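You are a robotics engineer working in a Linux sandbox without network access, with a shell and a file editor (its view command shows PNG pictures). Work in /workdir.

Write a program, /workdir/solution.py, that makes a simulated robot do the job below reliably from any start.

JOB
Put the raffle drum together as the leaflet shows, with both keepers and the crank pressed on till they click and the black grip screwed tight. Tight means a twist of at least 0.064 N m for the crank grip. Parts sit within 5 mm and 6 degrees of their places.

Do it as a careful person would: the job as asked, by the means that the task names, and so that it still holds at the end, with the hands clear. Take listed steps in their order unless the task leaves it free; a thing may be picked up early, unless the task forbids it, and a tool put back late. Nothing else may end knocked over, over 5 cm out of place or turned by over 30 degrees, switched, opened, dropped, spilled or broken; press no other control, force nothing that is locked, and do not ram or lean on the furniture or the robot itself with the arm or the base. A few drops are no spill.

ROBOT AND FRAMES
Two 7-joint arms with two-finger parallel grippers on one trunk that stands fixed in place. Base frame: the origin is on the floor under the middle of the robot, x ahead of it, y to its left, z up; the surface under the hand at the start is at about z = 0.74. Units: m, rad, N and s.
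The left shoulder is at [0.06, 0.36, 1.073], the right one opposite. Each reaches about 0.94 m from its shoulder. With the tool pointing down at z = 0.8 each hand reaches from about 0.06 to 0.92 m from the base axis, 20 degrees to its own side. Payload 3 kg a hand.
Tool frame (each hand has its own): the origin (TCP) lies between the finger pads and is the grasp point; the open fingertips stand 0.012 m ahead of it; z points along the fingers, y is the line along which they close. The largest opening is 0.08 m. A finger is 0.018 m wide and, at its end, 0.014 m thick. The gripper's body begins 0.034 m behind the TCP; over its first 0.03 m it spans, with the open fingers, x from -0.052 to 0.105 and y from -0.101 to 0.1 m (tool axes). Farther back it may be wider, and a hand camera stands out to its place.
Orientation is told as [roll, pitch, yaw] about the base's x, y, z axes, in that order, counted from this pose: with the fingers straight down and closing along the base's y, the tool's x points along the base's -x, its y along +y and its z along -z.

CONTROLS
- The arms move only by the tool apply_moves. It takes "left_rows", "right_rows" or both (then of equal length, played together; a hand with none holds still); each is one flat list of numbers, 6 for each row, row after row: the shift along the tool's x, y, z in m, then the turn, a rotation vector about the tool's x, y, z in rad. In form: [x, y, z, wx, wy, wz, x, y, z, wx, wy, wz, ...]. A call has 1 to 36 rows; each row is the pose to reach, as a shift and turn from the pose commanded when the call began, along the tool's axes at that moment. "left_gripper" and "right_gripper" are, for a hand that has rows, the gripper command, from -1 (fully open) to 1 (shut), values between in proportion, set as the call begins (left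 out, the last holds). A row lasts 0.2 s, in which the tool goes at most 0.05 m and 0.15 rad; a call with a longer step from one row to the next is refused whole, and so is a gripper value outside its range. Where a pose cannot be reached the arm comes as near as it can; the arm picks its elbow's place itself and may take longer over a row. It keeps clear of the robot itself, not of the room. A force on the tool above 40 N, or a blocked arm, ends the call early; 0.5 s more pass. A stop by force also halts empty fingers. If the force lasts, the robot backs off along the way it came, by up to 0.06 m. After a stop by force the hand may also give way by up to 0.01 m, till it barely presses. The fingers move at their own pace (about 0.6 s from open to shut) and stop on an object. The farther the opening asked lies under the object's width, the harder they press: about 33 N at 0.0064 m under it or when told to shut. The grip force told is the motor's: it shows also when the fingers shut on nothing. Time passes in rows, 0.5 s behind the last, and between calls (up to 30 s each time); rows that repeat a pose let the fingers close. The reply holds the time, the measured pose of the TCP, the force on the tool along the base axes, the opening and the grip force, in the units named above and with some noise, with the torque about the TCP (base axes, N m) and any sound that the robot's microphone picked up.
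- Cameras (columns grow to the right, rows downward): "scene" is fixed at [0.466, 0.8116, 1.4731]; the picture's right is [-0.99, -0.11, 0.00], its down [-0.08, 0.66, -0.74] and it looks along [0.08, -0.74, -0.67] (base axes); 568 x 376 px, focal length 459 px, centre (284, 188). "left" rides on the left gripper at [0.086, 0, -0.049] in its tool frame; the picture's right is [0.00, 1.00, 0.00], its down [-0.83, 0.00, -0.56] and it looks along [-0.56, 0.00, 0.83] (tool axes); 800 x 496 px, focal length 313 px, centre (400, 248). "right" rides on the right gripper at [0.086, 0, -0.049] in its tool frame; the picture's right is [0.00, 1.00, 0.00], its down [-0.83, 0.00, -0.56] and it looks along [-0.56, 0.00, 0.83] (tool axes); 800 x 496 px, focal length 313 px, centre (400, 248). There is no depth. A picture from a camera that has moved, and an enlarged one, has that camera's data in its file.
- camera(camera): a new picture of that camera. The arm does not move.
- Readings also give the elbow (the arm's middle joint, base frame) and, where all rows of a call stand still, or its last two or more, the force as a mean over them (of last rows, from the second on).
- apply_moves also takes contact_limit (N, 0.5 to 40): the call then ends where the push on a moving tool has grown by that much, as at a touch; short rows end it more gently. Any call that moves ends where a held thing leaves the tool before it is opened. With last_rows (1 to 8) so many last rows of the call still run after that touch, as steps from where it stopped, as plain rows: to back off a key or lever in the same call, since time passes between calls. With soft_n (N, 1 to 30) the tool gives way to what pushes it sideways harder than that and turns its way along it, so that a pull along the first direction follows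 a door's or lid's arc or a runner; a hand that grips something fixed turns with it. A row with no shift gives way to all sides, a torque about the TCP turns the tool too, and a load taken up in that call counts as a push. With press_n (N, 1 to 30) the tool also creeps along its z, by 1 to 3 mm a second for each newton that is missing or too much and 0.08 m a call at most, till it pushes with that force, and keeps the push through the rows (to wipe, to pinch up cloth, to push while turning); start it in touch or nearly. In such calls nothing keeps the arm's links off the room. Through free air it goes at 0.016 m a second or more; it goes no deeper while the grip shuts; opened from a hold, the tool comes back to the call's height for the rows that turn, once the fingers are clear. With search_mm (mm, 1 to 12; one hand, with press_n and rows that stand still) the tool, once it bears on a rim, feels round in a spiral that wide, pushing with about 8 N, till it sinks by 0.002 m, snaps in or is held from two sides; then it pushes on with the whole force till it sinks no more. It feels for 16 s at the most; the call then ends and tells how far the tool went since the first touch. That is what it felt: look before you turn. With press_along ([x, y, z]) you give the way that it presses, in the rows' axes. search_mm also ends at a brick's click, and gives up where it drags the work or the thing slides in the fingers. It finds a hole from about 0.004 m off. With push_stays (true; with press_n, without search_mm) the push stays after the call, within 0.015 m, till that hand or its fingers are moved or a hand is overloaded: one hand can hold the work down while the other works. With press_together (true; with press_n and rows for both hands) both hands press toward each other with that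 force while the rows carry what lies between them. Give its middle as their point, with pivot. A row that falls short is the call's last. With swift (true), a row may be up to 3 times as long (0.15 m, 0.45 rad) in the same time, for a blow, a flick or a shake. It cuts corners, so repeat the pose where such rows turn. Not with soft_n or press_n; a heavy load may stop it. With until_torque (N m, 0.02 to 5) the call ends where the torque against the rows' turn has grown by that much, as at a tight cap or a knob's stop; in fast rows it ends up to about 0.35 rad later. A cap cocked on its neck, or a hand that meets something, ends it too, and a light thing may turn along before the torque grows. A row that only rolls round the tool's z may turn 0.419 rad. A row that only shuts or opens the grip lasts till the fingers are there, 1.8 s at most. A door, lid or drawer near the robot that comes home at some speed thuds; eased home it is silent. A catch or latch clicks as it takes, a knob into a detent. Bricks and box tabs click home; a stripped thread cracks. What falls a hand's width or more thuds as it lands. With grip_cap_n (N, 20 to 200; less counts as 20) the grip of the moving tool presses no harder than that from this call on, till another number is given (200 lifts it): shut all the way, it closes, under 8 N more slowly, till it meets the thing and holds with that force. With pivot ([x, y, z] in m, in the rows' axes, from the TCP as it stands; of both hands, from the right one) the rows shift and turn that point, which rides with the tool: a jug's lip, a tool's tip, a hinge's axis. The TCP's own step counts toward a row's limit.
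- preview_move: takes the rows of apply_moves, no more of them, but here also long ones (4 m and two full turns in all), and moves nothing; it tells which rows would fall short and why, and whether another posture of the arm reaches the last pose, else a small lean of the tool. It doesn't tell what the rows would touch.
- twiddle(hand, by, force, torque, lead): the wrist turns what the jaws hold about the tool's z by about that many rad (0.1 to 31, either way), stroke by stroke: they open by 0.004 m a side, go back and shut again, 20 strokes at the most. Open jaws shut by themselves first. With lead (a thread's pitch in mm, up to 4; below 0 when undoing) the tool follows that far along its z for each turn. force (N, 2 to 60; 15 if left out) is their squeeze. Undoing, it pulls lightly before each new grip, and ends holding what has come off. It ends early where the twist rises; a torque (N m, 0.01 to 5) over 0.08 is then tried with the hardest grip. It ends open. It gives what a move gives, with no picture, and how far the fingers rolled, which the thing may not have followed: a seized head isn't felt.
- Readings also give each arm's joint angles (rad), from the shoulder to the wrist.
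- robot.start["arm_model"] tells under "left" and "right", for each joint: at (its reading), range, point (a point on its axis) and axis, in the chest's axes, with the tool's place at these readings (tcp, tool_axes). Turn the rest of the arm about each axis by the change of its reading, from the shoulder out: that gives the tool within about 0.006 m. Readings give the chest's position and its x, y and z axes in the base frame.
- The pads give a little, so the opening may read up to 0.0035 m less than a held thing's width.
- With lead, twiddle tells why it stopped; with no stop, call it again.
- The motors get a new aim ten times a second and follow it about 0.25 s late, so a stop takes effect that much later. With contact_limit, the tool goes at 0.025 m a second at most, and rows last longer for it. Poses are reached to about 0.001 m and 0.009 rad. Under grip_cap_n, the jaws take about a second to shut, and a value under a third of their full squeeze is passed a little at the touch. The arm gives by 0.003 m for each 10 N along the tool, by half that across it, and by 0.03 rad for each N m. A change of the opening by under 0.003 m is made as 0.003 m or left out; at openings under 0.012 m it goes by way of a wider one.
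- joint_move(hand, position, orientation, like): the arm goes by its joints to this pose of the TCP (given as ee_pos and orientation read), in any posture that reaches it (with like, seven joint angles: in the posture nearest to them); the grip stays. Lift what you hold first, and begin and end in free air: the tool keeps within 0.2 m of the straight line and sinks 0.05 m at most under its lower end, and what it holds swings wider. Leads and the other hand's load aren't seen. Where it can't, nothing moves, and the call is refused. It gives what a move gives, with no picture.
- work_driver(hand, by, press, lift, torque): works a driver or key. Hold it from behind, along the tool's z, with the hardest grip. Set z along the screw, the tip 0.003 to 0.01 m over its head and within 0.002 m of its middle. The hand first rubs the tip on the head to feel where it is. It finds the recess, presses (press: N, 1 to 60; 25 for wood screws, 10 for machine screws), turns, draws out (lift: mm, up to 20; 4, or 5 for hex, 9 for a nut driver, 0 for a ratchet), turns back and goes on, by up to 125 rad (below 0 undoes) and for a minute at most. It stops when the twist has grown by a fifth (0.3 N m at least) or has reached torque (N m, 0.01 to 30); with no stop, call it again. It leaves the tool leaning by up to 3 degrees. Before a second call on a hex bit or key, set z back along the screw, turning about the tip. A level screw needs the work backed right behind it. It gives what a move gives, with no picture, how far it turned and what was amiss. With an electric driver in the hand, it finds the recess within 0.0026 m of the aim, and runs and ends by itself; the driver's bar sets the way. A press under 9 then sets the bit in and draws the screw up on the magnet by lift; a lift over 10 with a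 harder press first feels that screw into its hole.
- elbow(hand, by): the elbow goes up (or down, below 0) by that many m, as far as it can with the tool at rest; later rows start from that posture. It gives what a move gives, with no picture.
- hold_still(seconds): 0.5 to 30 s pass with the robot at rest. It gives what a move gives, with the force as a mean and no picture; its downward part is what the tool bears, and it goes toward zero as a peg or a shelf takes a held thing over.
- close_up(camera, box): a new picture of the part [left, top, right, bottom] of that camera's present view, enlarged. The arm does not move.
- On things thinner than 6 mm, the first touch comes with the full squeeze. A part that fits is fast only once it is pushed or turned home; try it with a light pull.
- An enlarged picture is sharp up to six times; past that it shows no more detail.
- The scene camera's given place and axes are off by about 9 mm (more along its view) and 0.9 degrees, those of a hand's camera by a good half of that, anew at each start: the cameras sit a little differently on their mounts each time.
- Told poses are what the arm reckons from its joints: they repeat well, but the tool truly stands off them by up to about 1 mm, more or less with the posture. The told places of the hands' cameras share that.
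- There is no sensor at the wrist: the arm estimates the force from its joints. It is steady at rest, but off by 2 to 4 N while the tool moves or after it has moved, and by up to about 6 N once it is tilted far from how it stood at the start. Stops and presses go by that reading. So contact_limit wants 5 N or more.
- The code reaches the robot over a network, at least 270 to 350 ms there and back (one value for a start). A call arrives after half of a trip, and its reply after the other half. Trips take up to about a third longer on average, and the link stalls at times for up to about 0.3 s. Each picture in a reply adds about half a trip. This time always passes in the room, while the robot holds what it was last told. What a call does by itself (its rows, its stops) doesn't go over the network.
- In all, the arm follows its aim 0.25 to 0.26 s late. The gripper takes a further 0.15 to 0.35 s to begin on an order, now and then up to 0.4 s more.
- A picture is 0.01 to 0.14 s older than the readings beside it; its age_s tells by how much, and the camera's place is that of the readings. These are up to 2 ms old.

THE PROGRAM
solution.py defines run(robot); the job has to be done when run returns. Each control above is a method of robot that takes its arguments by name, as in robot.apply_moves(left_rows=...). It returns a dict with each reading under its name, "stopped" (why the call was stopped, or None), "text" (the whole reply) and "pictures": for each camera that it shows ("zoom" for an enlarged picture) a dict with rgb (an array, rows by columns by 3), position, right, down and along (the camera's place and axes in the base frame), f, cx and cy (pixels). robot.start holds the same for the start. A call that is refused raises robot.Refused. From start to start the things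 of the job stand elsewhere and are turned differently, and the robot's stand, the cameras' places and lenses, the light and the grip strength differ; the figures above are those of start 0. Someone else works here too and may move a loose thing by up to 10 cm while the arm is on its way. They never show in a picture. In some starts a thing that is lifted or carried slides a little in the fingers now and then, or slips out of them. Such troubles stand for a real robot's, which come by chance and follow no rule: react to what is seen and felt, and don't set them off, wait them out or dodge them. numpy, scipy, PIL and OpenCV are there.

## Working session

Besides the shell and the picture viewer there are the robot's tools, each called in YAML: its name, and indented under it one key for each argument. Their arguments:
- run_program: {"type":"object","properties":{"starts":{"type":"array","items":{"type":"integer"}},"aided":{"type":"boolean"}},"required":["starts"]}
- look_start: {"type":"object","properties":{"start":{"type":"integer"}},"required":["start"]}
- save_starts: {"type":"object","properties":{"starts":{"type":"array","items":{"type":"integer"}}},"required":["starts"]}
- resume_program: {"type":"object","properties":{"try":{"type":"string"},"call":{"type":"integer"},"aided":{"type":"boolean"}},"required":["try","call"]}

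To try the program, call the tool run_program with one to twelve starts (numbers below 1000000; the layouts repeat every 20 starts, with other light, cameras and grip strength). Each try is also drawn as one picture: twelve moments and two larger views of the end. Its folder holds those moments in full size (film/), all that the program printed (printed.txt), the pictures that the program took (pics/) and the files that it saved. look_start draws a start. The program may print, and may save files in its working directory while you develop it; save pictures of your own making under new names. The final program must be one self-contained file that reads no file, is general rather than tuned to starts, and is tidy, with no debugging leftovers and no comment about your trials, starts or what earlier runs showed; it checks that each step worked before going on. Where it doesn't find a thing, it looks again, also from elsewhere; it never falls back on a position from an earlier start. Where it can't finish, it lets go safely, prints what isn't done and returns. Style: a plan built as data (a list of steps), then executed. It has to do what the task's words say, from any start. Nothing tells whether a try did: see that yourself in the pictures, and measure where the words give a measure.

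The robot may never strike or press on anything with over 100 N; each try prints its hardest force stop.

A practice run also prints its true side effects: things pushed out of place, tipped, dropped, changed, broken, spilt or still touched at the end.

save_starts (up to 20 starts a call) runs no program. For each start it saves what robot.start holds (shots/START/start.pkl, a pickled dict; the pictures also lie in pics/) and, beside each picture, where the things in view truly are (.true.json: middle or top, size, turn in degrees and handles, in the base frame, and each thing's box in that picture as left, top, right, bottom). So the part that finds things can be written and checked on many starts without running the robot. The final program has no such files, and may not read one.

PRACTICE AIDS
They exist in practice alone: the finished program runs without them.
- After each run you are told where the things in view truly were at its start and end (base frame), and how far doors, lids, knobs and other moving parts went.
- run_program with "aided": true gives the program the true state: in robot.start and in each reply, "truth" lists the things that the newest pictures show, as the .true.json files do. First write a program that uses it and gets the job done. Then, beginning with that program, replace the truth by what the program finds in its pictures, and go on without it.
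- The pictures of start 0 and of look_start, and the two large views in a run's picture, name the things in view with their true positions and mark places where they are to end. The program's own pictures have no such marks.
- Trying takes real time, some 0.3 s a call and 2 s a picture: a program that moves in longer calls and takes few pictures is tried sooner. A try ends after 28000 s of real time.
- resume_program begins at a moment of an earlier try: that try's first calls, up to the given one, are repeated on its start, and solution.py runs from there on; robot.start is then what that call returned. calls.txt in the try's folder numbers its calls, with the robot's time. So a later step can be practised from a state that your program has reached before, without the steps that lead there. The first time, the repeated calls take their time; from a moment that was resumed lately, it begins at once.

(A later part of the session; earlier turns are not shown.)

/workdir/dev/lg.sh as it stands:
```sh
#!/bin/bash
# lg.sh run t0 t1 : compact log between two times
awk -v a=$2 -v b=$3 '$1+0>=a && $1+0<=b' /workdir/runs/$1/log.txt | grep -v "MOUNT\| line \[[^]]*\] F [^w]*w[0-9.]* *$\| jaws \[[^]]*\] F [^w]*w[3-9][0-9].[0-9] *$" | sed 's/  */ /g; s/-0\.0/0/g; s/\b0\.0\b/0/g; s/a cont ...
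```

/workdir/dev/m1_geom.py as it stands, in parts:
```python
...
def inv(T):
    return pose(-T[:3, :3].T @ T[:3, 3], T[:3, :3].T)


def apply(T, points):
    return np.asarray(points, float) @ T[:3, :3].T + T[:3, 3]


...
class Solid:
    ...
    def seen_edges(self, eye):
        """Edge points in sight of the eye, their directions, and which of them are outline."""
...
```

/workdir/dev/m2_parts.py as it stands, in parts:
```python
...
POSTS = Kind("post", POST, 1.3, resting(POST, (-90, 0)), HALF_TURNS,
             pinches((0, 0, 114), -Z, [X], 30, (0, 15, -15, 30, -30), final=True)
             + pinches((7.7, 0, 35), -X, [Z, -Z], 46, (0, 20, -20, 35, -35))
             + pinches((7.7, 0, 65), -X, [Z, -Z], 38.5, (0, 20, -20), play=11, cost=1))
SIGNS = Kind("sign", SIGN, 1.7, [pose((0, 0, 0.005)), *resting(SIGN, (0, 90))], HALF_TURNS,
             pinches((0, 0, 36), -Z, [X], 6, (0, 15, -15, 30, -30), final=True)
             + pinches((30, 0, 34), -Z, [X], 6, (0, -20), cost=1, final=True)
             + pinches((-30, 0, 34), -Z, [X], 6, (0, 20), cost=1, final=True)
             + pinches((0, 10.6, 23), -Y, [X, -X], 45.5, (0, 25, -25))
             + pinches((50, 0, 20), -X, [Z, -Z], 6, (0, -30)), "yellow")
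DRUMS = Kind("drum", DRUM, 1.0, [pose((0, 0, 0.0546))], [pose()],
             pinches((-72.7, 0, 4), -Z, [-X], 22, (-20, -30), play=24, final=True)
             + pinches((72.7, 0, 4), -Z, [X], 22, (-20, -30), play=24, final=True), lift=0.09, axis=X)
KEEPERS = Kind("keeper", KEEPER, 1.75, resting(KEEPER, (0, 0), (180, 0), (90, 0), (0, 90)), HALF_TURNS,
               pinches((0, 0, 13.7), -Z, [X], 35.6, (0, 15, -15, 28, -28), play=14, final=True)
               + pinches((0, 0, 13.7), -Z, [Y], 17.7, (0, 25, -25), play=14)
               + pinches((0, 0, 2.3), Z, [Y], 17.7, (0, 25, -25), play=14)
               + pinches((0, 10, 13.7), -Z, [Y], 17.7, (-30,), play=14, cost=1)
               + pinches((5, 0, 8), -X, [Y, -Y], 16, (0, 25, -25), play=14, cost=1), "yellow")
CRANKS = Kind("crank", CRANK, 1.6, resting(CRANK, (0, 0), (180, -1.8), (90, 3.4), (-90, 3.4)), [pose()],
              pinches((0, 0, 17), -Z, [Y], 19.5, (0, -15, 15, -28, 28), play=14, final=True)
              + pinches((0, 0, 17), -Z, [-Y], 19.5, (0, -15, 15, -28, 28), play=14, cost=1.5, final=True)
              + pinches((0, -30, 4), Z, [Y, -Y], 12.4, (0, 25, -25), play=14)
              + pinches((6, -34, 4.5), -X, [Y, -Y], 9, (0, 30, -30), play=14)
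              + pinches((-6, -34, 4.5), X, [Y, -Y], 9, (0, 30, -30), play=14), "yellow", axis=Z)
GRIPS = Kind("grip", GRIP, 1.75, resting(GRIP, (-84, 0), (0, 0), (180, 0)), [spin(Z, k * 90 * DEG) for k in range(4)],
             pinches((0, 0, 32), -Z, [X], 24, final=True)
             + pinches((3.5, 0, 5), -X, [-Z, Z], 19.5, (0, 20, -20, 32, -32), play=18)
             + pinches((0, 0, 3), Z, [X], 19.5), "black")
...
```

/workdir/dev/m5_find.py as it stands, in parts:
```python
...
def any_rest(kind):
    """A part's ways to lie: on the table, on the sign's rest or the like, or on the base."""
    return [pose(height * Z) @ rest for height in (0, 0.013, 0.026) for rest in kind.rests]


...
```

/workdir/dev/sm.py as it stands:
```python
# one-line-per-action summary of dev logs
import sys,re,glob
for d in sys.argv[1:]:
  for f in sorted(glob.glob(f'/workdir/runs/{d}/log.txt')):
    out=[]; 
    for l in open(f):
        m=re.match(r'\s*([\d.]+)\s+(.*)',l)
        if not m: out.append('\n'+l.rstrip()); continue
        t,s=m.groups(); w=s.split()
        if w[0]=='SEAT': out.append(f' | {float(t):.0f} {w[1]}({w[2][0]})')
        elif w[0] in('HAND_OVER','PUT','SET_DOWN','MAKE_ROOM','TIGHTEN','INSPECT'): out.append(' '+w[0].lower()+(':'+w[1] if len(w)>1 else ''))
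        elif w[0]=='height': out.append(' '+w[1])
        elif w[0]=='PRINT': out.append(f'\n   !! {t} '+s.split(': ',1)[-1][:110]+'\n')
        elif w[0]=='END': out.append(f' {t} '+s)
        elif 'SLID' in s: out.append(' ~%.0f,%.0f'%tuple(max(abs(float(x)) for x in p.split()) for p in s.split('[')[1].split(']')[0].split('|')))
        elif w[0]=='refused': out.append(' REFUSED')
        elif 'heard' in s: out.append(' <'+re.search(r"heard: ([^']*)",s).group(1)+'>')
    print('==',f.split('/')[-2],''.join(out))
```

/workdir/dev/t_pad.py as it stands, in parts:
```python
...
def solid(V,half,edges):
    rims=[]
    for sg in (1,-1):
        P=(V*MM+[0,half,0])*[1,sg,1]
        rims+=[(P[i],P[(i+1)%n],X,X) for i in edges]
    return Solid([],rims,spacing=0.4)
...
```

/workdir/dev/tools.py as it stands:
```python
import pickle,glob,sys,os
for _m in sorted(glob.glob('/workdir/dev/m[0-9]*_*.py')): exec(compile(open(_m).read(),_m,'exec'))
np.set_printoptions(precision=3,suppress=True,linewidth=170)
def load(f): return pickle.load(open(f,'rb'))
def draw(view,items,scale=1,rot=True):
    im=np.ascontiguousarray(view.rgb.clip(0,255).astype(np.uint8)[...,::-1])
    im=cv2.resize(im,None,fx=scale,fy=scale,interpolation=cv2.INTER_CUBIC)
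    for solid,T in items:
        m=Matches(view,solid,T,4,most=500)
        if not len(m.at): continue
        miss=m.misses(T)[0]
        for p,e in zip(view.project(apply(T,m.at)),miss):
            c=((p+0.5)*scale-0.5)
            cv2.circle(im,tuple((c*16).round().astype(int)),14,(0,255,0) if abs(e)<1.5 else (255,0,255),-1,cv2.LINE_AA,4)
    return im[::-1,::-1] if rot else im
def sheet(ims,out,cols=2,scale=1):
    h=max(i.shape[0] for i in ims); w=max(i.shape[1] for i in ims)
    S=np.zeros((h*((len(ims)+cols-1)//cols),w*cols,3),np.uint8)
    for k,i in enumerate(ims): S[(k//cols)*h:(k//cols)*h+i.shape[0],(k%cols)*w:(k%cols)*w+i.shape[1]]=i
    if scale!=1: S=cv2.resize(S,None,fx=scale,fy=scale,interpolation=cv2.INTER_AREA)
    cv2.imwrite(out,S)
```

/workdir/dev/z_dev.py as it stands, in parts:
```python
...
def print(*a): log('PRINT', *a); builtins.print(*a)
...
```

run_program:
  starts: [84,85,89,90,94,95,96,99]

```text
start 84: the program ran to its end; ended at 1071 s after 533 calls; force stops 0; side effects: none; picture: runs/028_start84/film.png
truly, at the start (base frame, m): raffle base middle [0.719, 0.033, 0.753], turned -41.0 degrees; forked post middle [0.739, -0.152, 0.746], turned -3.0 degrees; forked post middle [0.753, -0.233, 0.746], turned 7.0 degrees; ticket drum middle [0.731, 0.306, 0.795], turned -150.0 degrees; raffle sign middle [0.524, 0.086, 0.768], turned -118.0 degrees; brass keeper middle [0.51, 0.254, 0.748], turned 131.0 degrees; brass keeper middle [0.533, 0.199, 0.748], turned 59.0 degrees; drum crank middle [0.587, -0.215, 0.75], turned 100.0 degrees; crank grip middle [0.53, -0.171, 0.752], turned -58.0 degrees; sign rest middle [0.524, 0.086, 0.747], turned -118.0 degrees; number card middle [0.556, 0.501, 0.754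], turned -92.0 degrees; number card middle [0.638, 0.501, 0.754], turned -89.0 degrees
truly, at the end (base frame, m): raffle base middle [0.691, 0.032, 0.753], turned -76.0 degrees; forked post middle [0.678, 0.124, 0.818], turned 104.0 degrees; forked post middle [0.723, -0.055, 0.818], turned 104.0 degrees; ticket drum middle [0.703, 0.027, 0.866], turned 17.0 degrees; raffle sign middle [0.635, 0.018, 0.78], turned 104.0 degrees; brass keeper middle [0.723, -0.055, 0.887], turned -76.0 degrees; brass keeper middle [0.678, 0.124, 0.887], turned 104.0 degrees; drum crank middle [0.729, -0.075, 0.839], turned 16.0 degrees; crank grip middle [0.734, -0.093, 0.811], turned 14.0 degrees; number card middle [0.556, 0.501, 0.754], turned -92.0 degrees; number card middle [0.556, 0.569, 0.754], turned -90.0 degrees
Setback while trying to stand both posts in the base: the fingers met something on the way to the post.
The raffle drum is put together.

start 85: the program ran to its end; ended at 1246 s after 578 calls; force stops 0; side effects: none; picture: runs/028_start85/film.png
truly, at the start (base frame, m): raffle base middle [0.58, -0.018, 0.753], turned 3.0 degrees; forked post middle [0.595, -0.195, 0.746], turned 13.0 degrees; forked post middle [0.639, -0.292, 0.746], turned -5.0 degrees; ticket drum middle [0.631, 0.237, 0.795], turned -157.0 degrees; raffle sign middle [0.399, 0.037, 0.768], turned -95.0 degrees; brass keeper middle [0.37, 0.317, 0.748], turned -32.0 degrees; brass keeper middle [0.389, 0.184, 0.748], turned 130.0 degrees; drum crank middle [0.438, -0.164, 0.75], turned 146.0 degrees; crank grip middle [0.453, -0.242, 0.752], turned -156.0 degrees; sign rest middle [0.399, 0.037, 0.747], turned -95.0 degrees; leaflet middle [0.877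, 0.054, 0.873], turned -89.0 degrees; number card middle [0.488, 0.451, 0.754], turned -89.0 degrees
truly, at the end (base frame, m): raffle base middle [0.561, -0.029, 0.753], turned 51.0 degrees; forked post middle [0.495, -0.094, 0.818], turned 52.0 degrees; forked post middle [0.611, 0.049, 0.818], turned 51.0 degrees; ticket drum middle [0.56, -0.016, 0.866], turned 141.0 degrees; raffle sign middle [0.606, -0.066, 0.78], turned -129.0 degrees; brass keeper middle [0.612, 0.049, 0.887], turned 51.0 degrees; brass keeper middle [0.495, -0.094, 0.887], turned 52.0 degrees; drum crank middle [0.444, 0.163, 0.75], turned -89.0 degrees; crank grip middle [0.453, -0.242, 0.752], turned -156.0 degrees; number card middle [0.406, 0.519, 0.754], turned -90.0 degrees; number card middle [0.406, 0.451, 0.754], turned -92.0 degrees; number card middle [0.488, 0.519, 0.754], turned -88.0 degrees; number card middle [0.488, 0.451, 0.754], turned -89.0 degrees; card rest middle [0.529, 0.485, 0.746], turned -90.0 degrees; heading card middle [0.595, 0.485, 0.754], turned -89.0 degrees
Setback while trying to stand both posts in the base: the fingers met something on the way to the post.
Setback while trying to press the crank on till it clicks: the drum isn't where it was.
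Setback while trying to set the sign in its slot: found no way to get at the place of the sign.
Setback while trying to set the sign in its slot: found no way to get at the place of the sign.
Setback while trying to set the sign in its slot: found no way to get at the place of the sign.
Setback while trying to set the sign in its slot: found no way to get at the place of the sign.
Not done: press the crank on till it clicks; start the grip on the crank's stud; screw the grip tight; let the crank hang down; check the drum with the hands clear.

start 89: the program ran to its end; ended at 1675 s after 918 calls; force stops 0; side effects: none; picture: runs/028_start89/film.png
truly, at the start (base frame, m): raffle base middle [0.511, 0.104, 0.753], turned -70.0 degrees; forked post middle [0.56, -0.097, 0.746], turned -11.0 degrees; forked post middle [0.459, -0.2, 0.746], turned -1.0 degrees; ticket drum middle [0.536, 0.34, 0.795], turned 179.0 degrees; raffle sign middle [0.355, 0.107, 0.768], turned -87.0 degrees; brass keeper middle [0.397, 0.385, 0.748], turned -2.0 degrees; brass keeper middle [0.367, 0.249, 0.748], turned 166.0 degrees; drum crank middle [0.337, -0.044, 0.75], turned -179.0 degrees; crank grip middle [0.309, -0.144, 0.752], turned 116.0 degrees; number card middle [0.438, 0.551, 0.754], turned -89.0 degrees; heading card middle [0.545, 0.585, 0.754], turned -89.0 degrees; card rest middle [0.479, 0.585, 0.746], turned -90.0 degrees; sign rest middle [0.355, 0.107, 0.747], turned -87.0 degrees; leaflet middle [0.779, 0.016, 0.873], turned -97.0 degrees; number card middle [0.356, 0.551, 0.754], turned -92.0 degrees; number card middle [0.438, 0.619, 0.754], turned -88.0 degrees
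truly, at the end (base frame, m): raffle base middle [0.527, 0.102, 0.753], turned -80.0 degrees; forked post middle [0.553, 0.013, 0.818], turned 100.0 degrees; forked post middle [0.52, 0.194, 0.818], turned 101.0 degrees; ticket drum middle [0.538, 0.094, 0.866], turned -170.0 degrees; raffle sign middle [0.469, 0.092, 0.78], turned -80.0 degrees; brass keeper middle [0.397, 0.385, 0.748], turned -2.0 degrees; brass keeper middle [0.553, 0.013, 0.887], turned -80.0 degrees; drum crank middle [0.337, -0.044, 0.75], turned -179.0 degrees; crank grip middle [0.309, -0.144, 0.752], turned 116.0 degrees; number card middle [0.356, 0.551, 0.754], turned -92.0 degrees; number card middle [0.438, 0.551, 0.754], turned -89.0 degrees; number card middle [0.356, 0.619, 0.754], turned -90.0 degrees; number card middle [0.438, 0.619, 0.754], turned -88.0 degrees; card rest middle [0.479, 0.585, 0.746], turned -90.0 degrees; heading card middle [0.545, 0.585, 0.754], turned -89.0 degrees
Setback while trying to set the sign in its slot: the sign slipped out of the fingers.
Setback while trying to press both keepers on till they click: found no way to bring the keeper to its place.
Setback while trying to press both keepers on till they click: found no way to bring the keeper to its place.
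Setback while trying to press both keepers on till they click: found no way to bring the keeper to its place.
Setback while trying to press both keepers on till they click: found no way to bring the keeper to its place.
Not done: press both keepers on till they click; see which side of the drum the hatch is on; press the crank on till it clicks; start the grip on the crank's stud; screw the grip tight; let the crank hang down; check the drum with the hands clear.

start 90: the program ran to its end; ended at 918 s after 458 calls; force stops 0; side effects: none; picture: runs/028_start90/film.png
truly, at the start (base frame, m): raffle base middle [0.625, -0.046, 0.753], turned -82.0 degrees; forked post middle [0.681, -0.248, 0.746], turned -15.0 degrees; forked post middle [0.676, -0.349, 0.746], turned 7.0 degrees; ticket drum middle [0.638, 0.201, 0.795], turned -173.0 degrees; raffle sign middle [0.487, 0.024, 0.768], turned -80.0 degrees; brass keeper middle [0.472, 0.215, 0.748], turned 63.0 degrees; brass keeper middle [0.561, 0.313, 0.748], turned 65.0 degrees; drum crank middle [0.476, -0.274, 0.75], turned 41.0 degrees; crank grip middle [0.487, -0.369, 0.752], turned -103.0 degrees; sign rest middle [0.487, 0.024, 0.747], turned -80.0 degrees; leaflet middle [0.901, -0.084, 0.873], turned -95.0 degrees; number card middle [0.538, 0.401, 0.754], turned -89.0 degrees; number card middle [0.456, 0.401, 0.754], turned -92.0 degrees
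truly, at the end (base frame, m): raffle base middle [0.625, -0.046, 0.753], turned -82.0 degrees; forked post middle [0.623, 0.047, 0.818], turned 97.0 degrees; forked post middle [0.647, -0.136, 0.818], turned 97.0 degrees; ticket drum middle [0.636, -0.052, 0.866], turned -173.0 degrees; raffle sign middle [0.568, -0.054, 0.78], turned -82.0 degrees; brass keeper middle [0.623, 0.047, 0.887], turned 97.0 degrees; brass keeper middle [0.647, -0.136, 0.887], turned 97.0 degrees; drum crank middle [0.649, -0.156, 0.839], turned -173.0 degrees; crank grip middle [0.65, -0.175, 0.811], turned 7.0 degrees; number card middle [0.456, 0.469, 0.754], turned -90.0 degrees; number card middle [0.456, 0.401, 0.754], turned -92.0 degrees; number card middle [0.538, 0.469, 0.754], turned -88.0 degrees; number card middle [0.538, 0.401, 0.754], turned -89.0 degrees; card rest middle [0.579, 0.435, 0.746], turned -90.0 degrees
The raffle drum is put together.

start 94: the program ran to its end; ended at 845 s after 463 calls; force stops 0; side effects: none; picture: runs/028_start94/film.png
truly, at the start (base frame, m): raffle base middle [0.631, 0.12, 0.753], turned 21.0 degrees; forked post middle [0.698, -0.087, 0.746], turned 9.0 degrees; forked post middle [0.547, -0.202, 0.746], turned -6.0 degrees; ticket drum middle [0.664, 0.347, 0.795], turned 167.0 degrees; raffle sign middle [0.429, 0.194, 0.768], turned -89.0 degrees; brass keeper middle [0.476, 0.312, 0.748], turned 177.0 degrees; brass keeper middle [0.433, 0.065, 0.748], turned -157.0 degrees; drum crank middle [0.502, -0.107, 0.75], turned -165.0 degrees; crank grip middle [0.415, -0.219, 0.752], turned 179.0 degrees; sign rest middle [0.429, 0.194, 0.747], turned -89.0 degrees; number card middle [0.456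, 0.551, 0.754], turned -92.0 degrees; number card middle [0.538, 0.551, 0.754], turned -89.0 degrees
truly, at the end (base frame, m): raffle base middle [0.6, 0.118, 0.753], turned 59.0 degrees; forked post middle [0.639, 0.202, 0.818], turned 59.0 degrees; forked post middle [0.543, 0.044, 0.819], turned 59.0 degrees; ticket drum middle [0.595, 0.129, 0.866], turned 148.0 degrees; raffle sign middle [0.649, 0.087, 0.78], turned -122.0 degrees; brass keeper middle [0.543, 0.044, 0.887], turned 59.0 degrees; brass keeper middle [0.639, 0.202, 0.887], turned 59.0 degrees; drum crank middle [0.648, 0.22, 0.893], turned 148.0 degrees; crank grip middle [0.762, 0.035, 0.752], turned 97.0 degrees; number card middle [0.456, 0.551, 0.754], turned -92.0 degrees; number card middle [0.456, 0.619, 0.754], turned -90.0 degrees; number card middle [0.538, 0.551, 0.754], turned -89.0 degrees; number card middle [0.538, 0.619, 0.754], turned -88.0 degrees; card rest middle [0.579, 0.585, 0.746], turned -90.0 degrees
Setback while trying to start the grip on the crank's stud: the grip isn't where it was.
nd.name, [v.id for v in views], f is not None and (f[:3, 3].round(3).tolist(), f[2, :3].round(2).tolist()))
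  File "solution.py", line 979, in examine
    lying = [found.T for found in sightings(kind, overhead, [], any_rest(kind))[:10]]
                                  ~~~~~~~~~^^^^^^^^^^^^^^^^^^^^^^^^^^^^^^^^^^^^
  File "solution.py", line 951, in sightings
    free = ((score, T) for score, T in overhead.candidates(kind, rest, 30)
                                       ~~~~~~~~~~~~~~~~~~~^^^^^^^^^^^^^^^^
  File "solution.py", line 888, in candidates
    at, angles = at[chosen], heading(along[chosen].T)
                 ~~^^^^^^^^
IndexError: index 0 is out of bounds for axis 0 with size 0

start 95: the program ran to its end; ended at 958 s after 482 calls; force stops 0; side effects: none; picture: runs/028_start95/film.png
truly, at the start (base frame, m): raffle base middle [0.679, 0.019, 0.753], turned 165.0 degrees; forked post middle [0.74, -0.147, 0.746], turned -2.0 degrees; forked post middle [0.778, -0.281, 0.746], turned 19.0 degrees; ticket drum middle [0.619, 0.261, 0.795], turned 168.0 degrees; raffle sign middle [0.484, -0.08, 0.768], turned -109.0 degrees; brass keeper middle [0.452, 0.04, 0.748], turned -141.0 degrees; brass keeper middle [0.442, 0.198, 0.748], turned -97.0 degrees; drum crank middle [0.617, -0.299, 0.75], turned 39.0 degrees; crank grip middle [0.555, -0.161, 0.752], turned -153.0 degrees; sign rest middle [0.484, -0.08, 0.747], turned -109.0 degrees; number card middle [0.506, 0.451, 0.754], turned -92.0 degrees; number card middle [0.588, 0.451, 0.754], turned -89.0 degrees
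truly, at the end (base frame, m): raffle base middle [0.651, 0.016, 0.753], turned 156.0 degrees; forked post middle [0.563, 0.046, 0.818], turned 156.0 degrees; forked post middle [0.731, -0.031, 0.818], turned 155.0 degrees; ticket drum middle [0.64, 0.01, 0.866], turned 64.0 degrees; raffle sign middle [0.675, 0.069, 0.78], turned -25.0 degrees; brass keeper middle [0.563, 0.046, 0.887], turned -24.0 degrees; brass keeper middle [0.731, -0.031, 0.887], turned 155.0 degrees; drum crank middle [0.544, 0.053, 0.839], turned -113.0 degrees; crank grip middle [0.527, 0.061, 0.811], turned -114.0 degrees; number card middle [0.506, 0.519, 0.754], turned -90.0 degrees; number card middle [0.506, 0.451, 0.754], turned -92.0 degrees; number card middle [0.588, 0.519, 0.754], turned -88.0 degrees; number card middle [0.588, 0.451, 0.754], turned -89.0 degrees
Setback while trying to let the crank hang down: the left arm has no clear way.
The raffle drum is put together.

start 96: the program ran to its end; ended at 108 s after 56 calls; force stops 0; side effects: none; picture: runs/028_start96/film.png
truly, at the start (base frame, m): raffle base middle [0.557, -0.015, 0.753], turned -65.0 degrees; forked post middle [0.533, -0.207, 0.746], turned 1.0 degrees; forked post middle [0.578, -0.31, 0.746], turned 10.0 degrees; ticket drum middle [0.451, 0.221, 0.795], turned 179.0 degrees; raffle sign middle [0.36, -0.052, 0.768], turned -93.0 degrees; brass keeper middle [0.384, 0.341, 0.748], turned -170.0 degrees; brass keeper middle [0.385, 0.062, 0.748], turned -119.0 degrees; drum crank middle [0.374, -0.235, 0.75], turned -17.0 degrees; crank grip middle [0.374, -0.151, 0.752], turned -167.0 degrees; leaflet middle [0.816, -0.013, 0.873], turned -95.0 degrees; heading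 card middle [0.545, 0.485, 0.754], turned -89.0 degrees; sign rest middle [0.36, -0.052, 0.747], turned -93.0 degrees; number card middle [0.438, 0.451, 0.754], turned -89.0 degrees; card rest middle [0.479, 0.485, 0.746], turned -90.0 degrees; number card middle [0.356, 0.451, 0.754], turned -92.0 degrees
truly, at the end (base frame, m): raffle base middle [0.557, -0.015, 0.753], turned -65.0 degrees; forked post middle [0.461, -0.147, 0.746], turned -14.0 degrees; forked post middle [0.578, -0.31, 0.746], turned 10.0 degrees; ticket drum middle [0.451, 0.221, 0.795], turned 179.0 degrees; raffle sign middle [0.36, -0.052, 0.768], turned -93.0 degrees; brass keeper middle [0.384, 0.341, 0.748], turned -170.0 degrees; brass keeper middle [0.385, 0.062, 0.748], turned -119.0 degrees; drum crank middle [0.374, -0.235, 0.75], turned -17.0 degrees; number card middle [0.356, 0.519, 0.754], turned -90.0 degrees; number card middle [0.356, 0.451, 0.754], turned -92.0 degrees; number card middle [0.438, 0.519, 0.754], turned -88.0 degrees; number card middle [0.438, 0.451, 0.754], turned -89.0 degrees; card rest middle [0.479, 0.485, 0.746], turned -90.0 degrees; heading card middle [0.545, 0.485, 0.754], turned -89.0 degrees
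Setback while trying to stand both posts in the base: the post slipped out of the fingers.
arch
    f = _search(kind, *a, **k); log('search', kind.name, f[0] is not None and f[0][:3, 3].round(3).tolist(), f[1]); return f
  File "solution.py", line 971, in search
    found = sightings(kind, overhead, taken, any_rest(kind)) if kind.grasps else []
            ~~~~~~~~~^^^^^^^^^^^^^^^^^^^^^^^^^^^^^^^^^^^^^^^
  File "solution.py", line 951, in sightings
    free = ((score, T) for score, T in overhead.candidates(kind, rest, 30)
                                       ~~~~~~~~~~~~~~~~~~~^^^^^^^^^^^^^^^^
  File "solution.py", line 888, in candidates
    at, angles = at[chosen], heading(along[chosen].T)
                 ~~^^^^^^^^
IndexError: index 0 is out of bounds for axis 0 with size 0

start 99: the program ran to its end; ended at 1623 s after 874 calls; force stops 0; side effects: none; picture: runs/028_start99/film.png
truly, at the start (base frame, m): raffle base middle [0.683, 0.063, 0.753], turned -91.0 degrees; forked post middle [0.8, -0.129, 0.746], turned -1.0 degrees; forked post middle [0.804, -0.219, 0.746], turned -1.0 degrees; ticket drum middle [0.708, 0.306, 0.795], turned -179.0 degrees; raffle sign middle [0.549, -0.004, 0.768], turned -79.0 degrees; brass keeper middle [0.517, -0.13, 0.748], turned 33.0 degrees; brass keeper middle [0.522, 0.372, 0.748], turned 166.0 degrees; drum crank middle [0.587, -0.144, 0.75], turned 27.0 degrees; crank grip middle [0.67, -0.265, 0.752], turned -91.0 degrees; number card middle [0.556, 0.501, 0.754], turned -92.0 degrees; number card middle [0.638, 0.501, 0.754], turned -89.0 degrees; sign rest middle [0.549, -0.004, 0.747], turned -79.0 degrees; number card middle [0.556, 0.569, 0.754], turned -90.0 degrees; card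 rest middle [0.679, 0.535, 0.746], turned -90.0 degrees; number card middle [0.638, 0.569, 0.754], turned -88.0 degrees; heading card middle [0.745, 0.535, 0.754], turned -89.0 degrees
truly, at the end (base frame, m): raffle base middle [0.656, 0.143, 0.753], turned -77.0 degrees; forked post middle [0.645, 0.235, 0.818], turned 103.0 degrees; forked post middle [0.686, 0.055, 0.818], turned 103.0 degrees; ticket drum middle [0.667, 0.137, 0.866], turned -167.0 degrees; raffle sign middle [0.599, 0.13, 0.78], turned -77.0 degrees; brass keeper middle [0.645, 0.235, 0.887], turned 103.0 degrees; brass keeper middle [0.686, 0.055, 0.887], turned 103.0 degrees; drum crank middle [0.685, 0.034, 0.892], turned -167.0 degrees; crank grip middle [0.665, -0.266, 0.752], turned -160.0 degrees; number card middle [0.556, 0.501, 0.754], turned -92.0 degrees; number card middle [0.556, 0.569, 0.754], turned -90.0 degrees
Setback while trying to start the grip on the crank's stud: found no way to bring the grip to its place.
Setback while trying to start the grip on the crank's stud: found no way to bring the grip to its place.
Setback while trying to start the grip on the crank's stud: found no way to bring the grip to its place.
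Setback while trying to start the grip on the crank's stud: found no way to get at the place of the grip.
Not done: start the grip on the crank's stud; screw the grip tight; let the crank hang down; check the drum with the hands clear.
```

```bash
cd /workdir && export OMP_NUM_THREADS=1 OPENBLAS_NUM_THREADS=1; python3 - <<'E'
exec(open('dev/tools.py').read())
for k in (POSTS,SIGNS,DRUMS,KEEPERS,CRANKS,GRIPS):
    print(k.name,[len(k.solid.seen_edges(apply(inv(r),5*Z))[0]) for r in any_rest(k)])
E
python3 dev/sm.py '028_*' | grep -v "^$" | grep -v "^ *File\|^    \S\|~~~\|Traceback\|^ *^" | cut -c1-600; cat /tmp/move.txt | cut -c1-220
```

```text
post [297, 297, 297]
sign [172, 204, 172, 204, 172, 204]
drum [786, 786, 786]
keeper [178, 322, 172, 114, 178, 322, 172, 114, 178, 322, 172, 114]
crank [374, 272, 312, 312, 374, 272, 312, 312, 374, 272, 312, 312]
grip [128, 48, 0, 128, 48, 0, 128, 48, 0]
== 028_start84 
   !! 64.5 the fingers met something on the way to the post.
 hand_over:post | 191 post(l) ~1,0 69.1 27.0 -0.2 hand_over:post ~7,0 hand_over:post | 273 post(l) 68.5 26.7 -0.1 | 316 sign(r) 56.9 17.3 0.4 | 360 drum(l) ~0,4 119.8 42.8 0.5 | 404 keeper(l) 61.3 19.6 1.0 <snap> | 449 keeper(l) 60.2 19.1 1.5 <snap> make_room:crank make_room:crank | 659 crank(r) ~0,5 | 682 crank(r) 64.9 24.9 0.3 <snap> hand_over:grip ~2,0 | 838 grip(r) ~1,2 71.0 11.6 3.8 tighten inspect
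   !! 1070.8 PRINT The raffle drum is put together.
 1070.8 END real 1255 cpu 96 views 117
== 028_start85  hand_over:post | 99 post(l) ~1,0 71.0 27.4 0.1
   !! 138.3 the fingers met something on the way to the post.
 hand_over:post | 254 post(l) 69.6 27.9 -0.1 hand_over:sign hand_over:sign ~1,0 | 366 sign(r) 58.9 16.2 0.0 | 402 drum(r) 124.5 42.4 0.9 | 451 keeper(l) ~1,1 60.0 19.1 0.6 <snap> | 509 keeper(r) 62.1 19.5 1.5 <snap> make_room:crank put:crank | 823 crank(l) 68.3
   !! 856.7 the drum isn't where it was.
 put:crank make_room:sign
   !! 955.7 found no way to get at the place of the sign.
 make_room:sign
   !! 1054.5 found no way to get at the place of the sign.
 make_room:sign
   !! 1151.5 found no way to get at the place of the sign.
 make_room:sign
   !! 1245.9 found no way to get at the place of the sign.
   !! 1245.9 press the crank on till it clicks; start the grip on the crank's stud; screw the grip tight; let the crank han
 1245.9 END real 1671 cpu 447 views 143
== 028_start89  hand_over:post | 102 post(l) 69.1 27.3 -0.4 hand_over:post | 181 post(l) 68.9 26.9 0.5
   !! 224.8 the sign slipped out of the fingers.
 | 314 sign(r) ~1,0 61.7 16.8 0.4 | 362 drum(l) 125.6 42.5 0.8 | 414 keeper(r) ~2,1 59.4 18.8 1.3 <snap> make_room:keeper make_room:keeper make_room:keeper make_room:keeper make_room:keeper
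   !! 734.0 found no way to bring the keeper to its place.
 make_room:keeper make_room:keeper make_room:keeper make_room:keeper make_room:keeper
   !! 1051.6 found no way to bring the keeper to its place.
 make_room:keeper make_room:keeper make_room:keeper make_room:keeper make_room:keeper
   !! 1371.7 found no way to bring the keeper to its place.
 make_room:keeper make_room:keeper make_room:keeper make_room:keeper make_room:keeper
   !! 1675.0 found no way to bring the keeper to its place.
   !! 1675.0 press both keepers on till they click; see which side of the drum the hatch is on; press the crank on till it 
 1675.0 END real 1690 cpu 182 views 273
== 028_start90  hand_over:post | 103 post(l) 69.1 27.8 0.5 hand_over:post ~1,0 | 178 post(l) 68.0 26.5 0.2 | 222 sign(r) 59.5 16.7 1.8 | 266 drum(l) ~0,1 124.2 42.6 0.6 | 310 keeper(l) 60.8 18.7 1.4 <snap> | 353 keeper(l) 61.2 19.0 2.2 <snap> | 439 crank(r) 65.6 24.7 0.5 <snap> put:grip ~1,4 hand_over:grip | 644 grip(r) 63.0 19.4 12.3 9.1 8.2 8.9 7.8 8.6 8.3 8.5 8.4 8.1 -0.9 tighten inspect
   !! 918.2 PRINT The raffle drum is put together.
 918.2 END real 1162 cpu 86 views 83
== 028_start94  hand_over:post | 101 post(l) 68.2 27.1 -0.1 hand_over:post | 177 post(l) ~1,0 68.4 26.7 -0.3 | 214 sign(l) 59.2 17.3 -1.0 | 255 drum(l) ~1,4 120.2 42.7 0.5 | 302 keeper(l) ~0,0 61.2 19.3 1.0 <snap> | 352 keeper(l) ~0,2 61.1 19.0 1.1 <snap> make_room:crank make_room:crank | 549 crank(l) 64.5 25.1 0.1 <snap> hand_over:grip ~4,2 | 708 grip(l) ~1,0 60.3 18.8 9.8 6.0 <thud>
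   !! 771.0 the grip isn't where it was.
                ~^^^^^^^^^^^^^^^
                 ~~^^^^^^^^
IndexError: index 0 is out of bounds for axis 0 with size 0
 844.6 END real 998 cpu 78 views 100
== 028_start95  hand_over:post ~1,0 | 105 post(l) 69.5 27.2 -0.2 hand_over:post ~1,0 | 187 post(l) 69.5 26.9 0.2 | 225 sign(l) 57.6 16.2 8.9 9.1 8.8 0.4 | 278 drum(l) 125.0 42.2 0.3 | 327 keeper(l) 60.4 19.1 1.2 <snap> | 380 keeper(r) ~2,0 58.8 19.2 2.0 <snap> make_room:crank put:crank ~1,1 | 566 crank(l) 67.0 24.4 0.8 <snap> hand_over:grip ~2,2 | 717 grip(r) ~1,0 55.1 22.8 2.5 tighten
   !! 883.0 the left arm has no clear way.
 tighten inspect
   !! 957.4 PRINT The raffle drum is put together.
 957.4 END real 1135 cpu 86 views 99
== 028_start96  hand_over:post <thud>
   !! 74.2 the post slipped out of the fingers.
 <thud, thud>
                ~^^^^^^^^^^^^^^^
                 ~~^^^^^^^^
IndexError: index 0 is out of bounds for axis 0 with size 0
 107.5 END real 166 cpu 28 views 14
== 028_start99  hand_over:post | 109 post(l) 69.6 27.2 -0.2 hand_over:post ~1,0 | 190 post(l) 68.2 27.2 0.2 | 225 sign(l) ~2,1 61.3 17.7 10.0 2.7 | 266 drum(l) 124.8 ~1,0 44.0 1.0 | 313 keeper(l) ~1,2 62.1 19.2 2.2 <snap> | 360 keeper(l) ~1,2 62.4 19.0 2.0 <snap> | 450 crank(r) 65.7 23.9 0.1 <snap> make_room:grip make_room:grip make_room:grip make_room:grip make_room:grip
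   !! 846.9 found no way to bring the grip to its place.
 make_room:grip make_room:grip make_room:grip make_room:grip make_room:grip
   !! 1216.1 found no way to bring the grip to its place.
 make_room:grip make_room:grip make_room:grip make_room:grip make_room:grip
   !! 1585.3 found no way to bring the grip to its place.
 make_room:grip
   !! 1622.9 found no way to get at the place of the grip.
   !! 1622.9 start the grip on the crank's stud; screw the grip tight; let the crank hang down; check the drum with the han
 1622.9 END real 1658 cpu 178 views 235
100 ok P| P| S| D| K| K| *crank[171, -202, 10]* C| G| 20s
101 ok P| P| *sign[143, -149, 28]* S| D| K| K| put:c C| put:g G| 26s
102 ok P| P| S| *drum[209, 104, 55]* D| K| K| put:c C| G| 24s
103 ok P| P| S| D| *keeper[-96, -258, 8]* K| K| C| G| 31s
104 ok P| P| S| D| K| *keeper[-264, -7, 8]* K| make make C| G| 106s
105 ok P| P| *sign[-140, 92, 28]* S| D| K| K| make put:c C| G| 118s
106 ok P| P| S| D| *keeper[-137, 68, 8]* K| K| make C| put:g G| 35s
108 FAIL *post[122, -205, 6]* make !no move the base! make !no move the base! make !no move the base! 31s
107 ok *post[-236, 85, 6]* P| P| make S| D| K| K| make C| put:g G| 75s
109 ok P| P| S| D| *keeper[-256, -116, 8]* K| K| make C| G| 38s
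111 ok put:c P| P| S| *drum[-312, 38, 55]* D| K| K| C| G| 27s
110 ok P| P| S| D| *keeper[-267, -170, 8]* K| K| C| put:g G| 50s
113 ok put:k P| P| *sign[-51, -115, 28]* S| D| put:k K| K| C| put:g G| 32s
112 ok put:k P| *post[291, 214, 6]* P| S| D| K| K| C| put:g G| 60s
114 ok P| *post[-139, -233, 6]* P| S| D| K| K| make C| G| 48s
115 rough P| P| S| D| K| *keeper[236, -103, 8]* K| make put:c C| G| !the left arm has no clear way! 54s
116 ok P| *post[282, -32, 6]* P| S| D| K| K| make C| G| 31s
117 ok P| *post[214, 22, 6]* P| S| D| K| K| C| put:g G| 39s
118 ok P| P| S| *drum[-249, 140, 55]* D| K| K| C| G| 27s
120 ok P| P| *sign[-39, -146, 28]* S| D| K| K| C| G| 24s
119 ok P| P| S| *drum[-318, 63, 55]* D| K| K| C| put:g G| 36s
122 ok P| P| S| D| K| K| *crank[-248, 109, 10]* C| G| 25s
121 ok P| P| *sign[120, -104, 28]* S| D| K| K| put:c C| put:g G| 41s
123 ok *post[143, 155, 6]* P| P| S| D| K| K| C| G| 48s
124 ok P| P| S| D| K| K| make make C| *grip[253, -160, 12]* put:g G| 52s
125 ok P| P| S| *drum[4, 237, 55]* D| K| K| make put:c C| G| 49s
126 ok P| P| *sign[-208, -125, 28]* S| D| K| K| make C| put:g G| 51s
128 ok P| P| S| D| K| *keeper[-389, 199, 8]* K| make make C| put:g G| 32s
127 ok P| P| make S| D| *keeper[164, 194, 8]* K| K| make C| put:g G| 62s
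129 ok P| P| S| D| *keeper[-276, -60, 8]* K| K| make C| G| 47s
130 ok P| P| S| D| K| *keeper[-388, 37, 8]* K| C| put:g G| 58s
131 ok put:c P| P| S| *drum[-286, 36, 55]* D| K| K| C| G| 28s
133 ok *keeper[29, 101, 8]* P| P| S| D| K| make make K| C| G| 41s
132 ok put:k P| P| S| D| K| K| *crank[318, 22, 10]* C| put:g G| 53s
134 ok P| P| S| D| K| K| make *crank[-303, 18, 10]* C| G| 39s
135 rough P| P| S| *drum[85, -262, 55]* D| K| K| make put:c C| G| !the left arm has no clear way! 77s
136 ok P| P| S| D| K| K| make C| *grip[102, -151, 12]* G| 60s
137 ok P| P| S| *drum[-344, 60, 55]* D| K| K| C| put:g G| 44s
138 ok P| P| S| D| K| *keeper[-180, -69, 8]* K| C| G| 37s
139 ok P| P| S| *drum[-205, -10, 55]* D| K| K| C| put:g G| 35s
```

```bash
cd /workdir && for a in "94 708 772" "84 838 900" "95 717 775"; do set -- $a; echo == $1; W=125 dev/lg.sh 028_start$1 $2 $3 | grep -v "sight base.*0.00/"; done
```

```text
== 94
 717.4 STEADY right grip
 718.9 . r jaws [-0.2 -0.3 -0.2 | 0 -0.1 -0.1] F [-0.7, 1.5, -0.4] w29.9 
 723.0 sight base [82] 0.95/0.16 [-2.3 -0.1 -0.3 | 0 0 -0.2] 
 723.0 sight drum [82] 0.85/0.92 [-0.5 -0.3 -2.2 | -0.7 0 -0.2] seat[-2.0 0.4 1.2 | 179.6 0.1 0]
 723.0 sight base [82] 0.95/0.16 [0 0 -0.2 | 0 0 0] 
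 723.0 sight drum [82] 0.84/0.92 [0 -0.1 -0.1 | -0.1 0 0] seat[-2.0 0.4 1.3 | 179.5 0.1 0]
 728.9 . r touch [-0.3 -0.2 0.2 | 0.1 0.1 0] F [-0.9, 1.1, 0.4] w29.9 
 728.9 sight base [83] 1.00/0.10 [-0.3 1.1 0.2 | 0 0 1.0] 
 728.9 sight drum [83] 0.76/0.72 [0.6 0 0.1 | 0.8 0 0] seat[-1.5 0.4 1.2 | -179.7 -0.2 0.1]
 728.9 sight base [82, 83] 0.94/0.16 [0.2 0.7 0 | 0 0 0.6] 
 728.9 sight drum [82, 83] 0.79/0.92 [-0.6 0.5 -0.2 | -0.4 0 0.3] seat[-2.1 -0.1 1.4 | 179.9 -0.3 -0.1]
 731.7 . r touch [0.7 -0.4 0 | 0 -0.2 0.3] F [-1.9, 0.7, 0] w29.9 
 735.2 . r touch [-0.4 -0.3 -7.7 | 0.1 -0.2 0.3] F [-0.9, 0.2, 0.1] w29.9 stopped in row 14 (right hand): the force on the to
 736.4 sight base [84] 0.92/0.16 [-0.9 0.3 0.3 | 0 0 0.3] 
 736.4 sight drum [84] 0.76/0.69 [1.8 0.5 0.5 | 0.3 0 -0.2] seat[-0.3 -0.7 0.9 | -179.8 0.1 0]
 736.4 load grip 85 0.74 0.90 [-1.2 0 0.9 | -0.2 -0.4 0.5] vs grasp [-1.1 0 0.9 | -0.2 -0.4 0.5] SLID3
 736.4 sight base [85] 0.90/0.30 [2.6 -1.7 0 | 0 0 -0.6] 
 736.4 sight drum [85] 0.94/0.26 [-1.2 0.1 0.7 | -0.6 0 0] seat[-1.5 -0.8 0.2 | 179.6 0 0]
 736.4 sight crank [85] 0.77/0.99 [0.1 0.1 -0.1 | 0.1 0.1 0.2] seat[0.1 0 0.4 | -0.1 -0.1 0]
 736.4 height 60.3
 741.8 . l touch [0.4 -0.1 0.1 | 0 -0.1 0.2] F [0, -0.9, 2.5] w23.5 
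 741.8 load grip 86 0.89 0.89 [0 0 0 | 0 0 0.2] vs grasp [-1.1 0 0.9 | -0.2 -0.4 0.8] 
 741.8 sight base [85, 86] 0.93/0.30 [0.1 0.1 0.1 | 0 0 0] 
 741.8 sight drum [85, 86] 0.96/0.26 [0 0 0 | 0 0 0] seat[-1.4 -0.8 0.2 | 179.6 0 0]
 741.8 sight crank [85, 86] 0.77/0.99 [0 0 0 | -0.1 0 0.1] seat[0.1 0.1 0.4 | -0.1 -0.1 0]
 741.8 height 18.8
 745.2 . l touch [0.8 0.1 0.2 | -0.1 0.1 0.3] F [-1.6, -1.1, 2.1] w23.5 
 748.3 . l touch [0.3 -0.3 -12.8 | 0 0.1 0.2] F [-1.1, -0.1, 3.2] w23.5 stopped in row 7 (left hand): the force on the tool c
 748.3 height 9.8
 753.0 . l touch [-0.3 -0.3 -9.0 | -0.1 0 0.2] F [0.8, 0.9, 2.3] w23.5 stopped in row 9 (left hand): the force on the tool ch
 753.0 height 6.0
 769.0 . l jaws [-0.7 1.1 0.4 | 0.2 0.2 -0.2] F [-1.0, -0.2, 2.5] w39.4 ['heard: thud'] 
 771.0 sight drum [87] 1.00/0.10 [1.0 -0.9 0.9 | -0.9 0 0] seat[-0.4 0.1 -0.7 | 178.7 0 0]
 771.0 sight crank [87] 0.86/0.14 [-1.5 -0.1 -0.1 | 0.1 0.1 -1.6] seat[-1.4 0 0.3 | 0 0 -1.5]
 771.0 sight grip [87] 0.44/0.84 [0.3 -0.3 0 | 0.1 0.1 0] seat[0.3 -0.3 0 | 0.1 0.1 0]
 771.0 PRINT Setback while trying to start the grip on the crank's stud: the grip isn't where it was.
 771.0 SURVEY
== 84
 838.1 SEAT grip right g[0] c0.5 at[0.728, 074, 0.92]
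 845.1 STEADY left grip
 847.4 . l jaws [-0.5 -0.4 0.1 | -0.1 -0.1 0.1] F [-0.7, 2.0, -0.9] w29.9 
 852.3 sight base [99] 1.00/0.10 [0.3 -0.2 0.1 | 0 0 0.1] 
 852.3 sight drum [99] 0.80/0.92 [-2.4 0.4 -2.1 | 1.3 0.1 0] seat[-3.9 -0.2 -0.1 | -179.1 -0.1 0]
 852.3 sight base [99] 1.00/0.10 [0.3 -0.2 0.1 | 0 0 0.1] 
 852.3 sight drum [99] 0.80/0.92 [0 0 0 | 0 0 0] seat[-3.9 -0.2 -0.1 | -179.1 -0.1 0]
 859.4 . l touch [0.2 -0.6 0.2 | 0.2 0 -0.2] F [1.3, 2.3, 1.6] w29.9 
 859.4 sight base [100] 0.95/0.16 [-1.9 -0.8 -0.1 | 0 0 -0.2] 
 859.4 sight drum [100] 0.85/0.71 [2.3 -0.6 0.5 | -2.2 0 0] seat[-1.6 0.5 -0.6 | 178.7 0.1 0]
 859.4 sight base [99, 100] 0.95/0.16 [0 0 0 | 0 0 -0.1] 
 859.4 sight drum [99, 100] 0.81/0.92 [-0.1 -0.1 0 | -0.1 0 -0.1] seat[-1.7 0.6 -0.6 | 178.7 0.3 0]
 862.4 . l touch [-0.1 -0.3 -0.7 | 0.1 -0.2 0.2] F [1.0, 2.5, -1.4] w29.9 
 865.9 . l touch [-0.8 0.2 -8.6 | 0 -0.2 0.2] F [0, 0.8, 0] w29.9 stopped in row 13 (left hand): the force on the tool change
 867.1 sight base [101] 0.97/0.12 [0.2 0.5 -0.1 | 0 0 0.3] 
 867.1 sight drum [101] 0.92/0.69 [0.4 -0.1 0.2 | 0 0 0.1] seat[-1.2 0.7 -0.7 | 178.6 0.1 0]
 867.1 load grip 102 0.74 0.88 [-1.1 -0.1 0.8 | 0.5 -1.5 -0.1] vs grasp [-0.9 -0.1 0.9 | 0.5 -1.5 -0.1] SLID3
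 867.1 sight drum [102] 0.97/0.06 [-0.1 -1.2 -0.3 | 0.8 0 0.1] seat[-1.3 2.0 -0.4 | 179.4 0 0]
 867.1 sight crank [102] 0.82/0.53 [4.2 -4.4 -9.1 | -0.1 0 -1.1] seat[4.3 -4.3 -8.4 | 0.1 -0.1 -0.7]
 867.1 height 71.0
 873.8 . r touch [-0.6 -0.9 -1.4 | 0 0 0] F [-1.4, -3.3, 1.9] w23.8 
 873.8 load grip 103 0.91 0.91 [-0.2 0.1 0 | -0.2 0 -0.6] vs grasp [-1.0 -0.1 0.9 | 0.2 -1.5 -0.7] 
 873.8 sight drum [102, 103] 0.97/0.06 [-0.1 -1.2 -0.3 | 0.8 0 0.1] seat[-1.3 2.0 -0.4 | 179.4 0 0]
 873.8 sight crank [102, 103] 0.73/0.50 [-4.1 4.5 8.7 | -0.1 0.2 -0.6] seat[0.2 0.2 0.3 | 0 0 -1.3]
 873.8 height 11.6
 877.4 . r touch [-0.4 -0.1 0.1 | 0 0.1 0.1] F [-2.6, 0.9, 1.4] w23.8 
 881.3 . r touch [0.3 0.2 -6.8 | 0 0.2 0.3] F [-2.7, -2.4, -1.6] w23.8 stopped in row 10 (right hand): the force on the tool 
 881.3 height 3.8
 899.7 sight drum [104] 0.84/0.17 [-0.7 -1.2 -0.3 | -0.9 0 0.1] seat[-1.9 2.0 -0.4 | 177.7 0 0]
 899.7 sight crank [104] 0.96/0.60 [-1.0 -0.8 1.0 | 0.1 0.1 1.7] seat[-0.8 -0.5 1.3 | 0.1 0.2 0.5]
 899.7 sight grip [104] 0.94/1.00 [0.3 -0.2 2.3 | -0.2 -0.2 0] seat[0.3 -0.2 2.3 | -0.2 -0.2 0]
 899.7 TIGHTEN
 899.7 TURN_CRANK 3.141592653589793 0.5235987755982988
 899.7 STEADY left grip
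 899.7 TAKE grip right g[0] c0.5 at[0.731, 074, 0.922]
== 95
 717.4 SEAT grip right g[0] c0.7 at[0.546, 0.053, 0.923]
 728.4 STEADY left grip
 735.6 sight base [75] 0.98/0.12 [1.1 1.8 -0.3 | 0 0 -1.0] 
 735.6 sight drum [75] 0.80/0.92 [0.2 -1.3 0.9 | -1.5 0 0.1] seat[-2.1 1.1 -0.5 | 177.4 -0.1 0]
 735.6 sight base [75] 0.98/0.12 [1.1 1.8 -0.3 | 0 0 -1.0] 
 735.6 sight drum [75] 0.81/0.92 [0.1 1.0 -0.6 | -1.4 0 -0.1] seat[-2.0 0.1 0.2 | 176.0 0 0]
 742.8 . l touch [0.3 -0.1 -0.2 | -0.2 0 0] F [-1.2, 1.5, -0.2] w30.4 
 742.8 sight base [76] 1.00/0.11 [1.5 2.4 -0.2 | 0 0 -1.2] 
 742.8 sight drum [76] 0.79/0.79 [0 -0.4 0.3 | 0.4 0 0] seat[-2.0 0.5 -0.1 | 176.4 0 0]
 742.8 sight base [75, 76] 1.00/0.12 [0.3 0.5 -0.8 | 0 0 -0.2] 
 742.8 sight drum [75, 76] 0.80/0.92 [-0.1 0.1 0.1 | 0 0 0] seat[-2.1 0.3 -0.2 | 176.4 0 0]
 745.7 . l touch [0.5 -0.4 -0.5 | 0.1 0.1 0] F [-1.6, 2.4, 0.4] w30.4 
 749.1 . l touch [-0.4 -0.9 -8.1 | 0.2 0 0] F [-1.8, 1.0, 1.8] w30.4 stopped in row 13 (left hand): the force on the tool cha
 750.4 sight base [77] 0.96/0.11 [0.2 0.3 -0.7 | 0 0 0] 
 750.4 sight drum [77] 0.88/0.74 [0.4 -0.8 0 | 1.9 0 0.1] seat[-1.6 1.1 -0.3 | 178.3 -0.2 0]
 750.4 load grip 78 0.65 0.89 [-1.4 -0.1 1.3 | -0.1 -0.5 0] vs grasp [-1.8 -0.1 1.7 | -0.1 -0.5 0] SLID3
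 750.4 sight drum [78] 0.97/0.09 [0.4 2.9 0.5 | -1.0 0 -0.1] seat[-1.2 -1.8 -0.7 | 177.3 0 0]
 750.4 sight crank [78] 0.81/0.49 [4.8 2.2 3.5 | 0 0 -1.9] seat[4.8 2.0 4.2 | 0.3 -0.1 -0.8]
 750.4 height 55.1
 756.5 . r touch [0.1 0.1 0.1 | 0.2 0.1 0.1] F [1.7, 2.3, -1.4] w23.8 
 756.5 load grip 79 0.93 0.93 [0 0 0 | 0 0 0] vs grasp [-1.8 -0.1 1.7 | -0.1 -0.5 -0.1] 
 756.5 sight drum [78, 79] 0.97/0.09 [0.4 2.8 0.5 | -1.1 0 -0.1] seat[-1.3 -1.7 -0.7 | 177.2 0 0]
 756.5 sight crank [78, 79] 0.72/0.51 [-5.3 -2.0 -4.0 | -0.2 0.1 3.5] seat[-0.5 0.2 0.1 | 0 0.1 2.8]
 756.5 height 22.8
 759.9 . r touch [-0.5 0 0.4 | 0.1 0.1 0] F [1.7, 1.0, -1.5] w23.8 
 764.1 . r touch [0 0.3 -5.5 | 0.1 0.2 0.1] F [0.2, 1.7, -1.0] w23.8 stopped in row 12 (right hand): the force on the tool ch
 764.1 height 2.5
```

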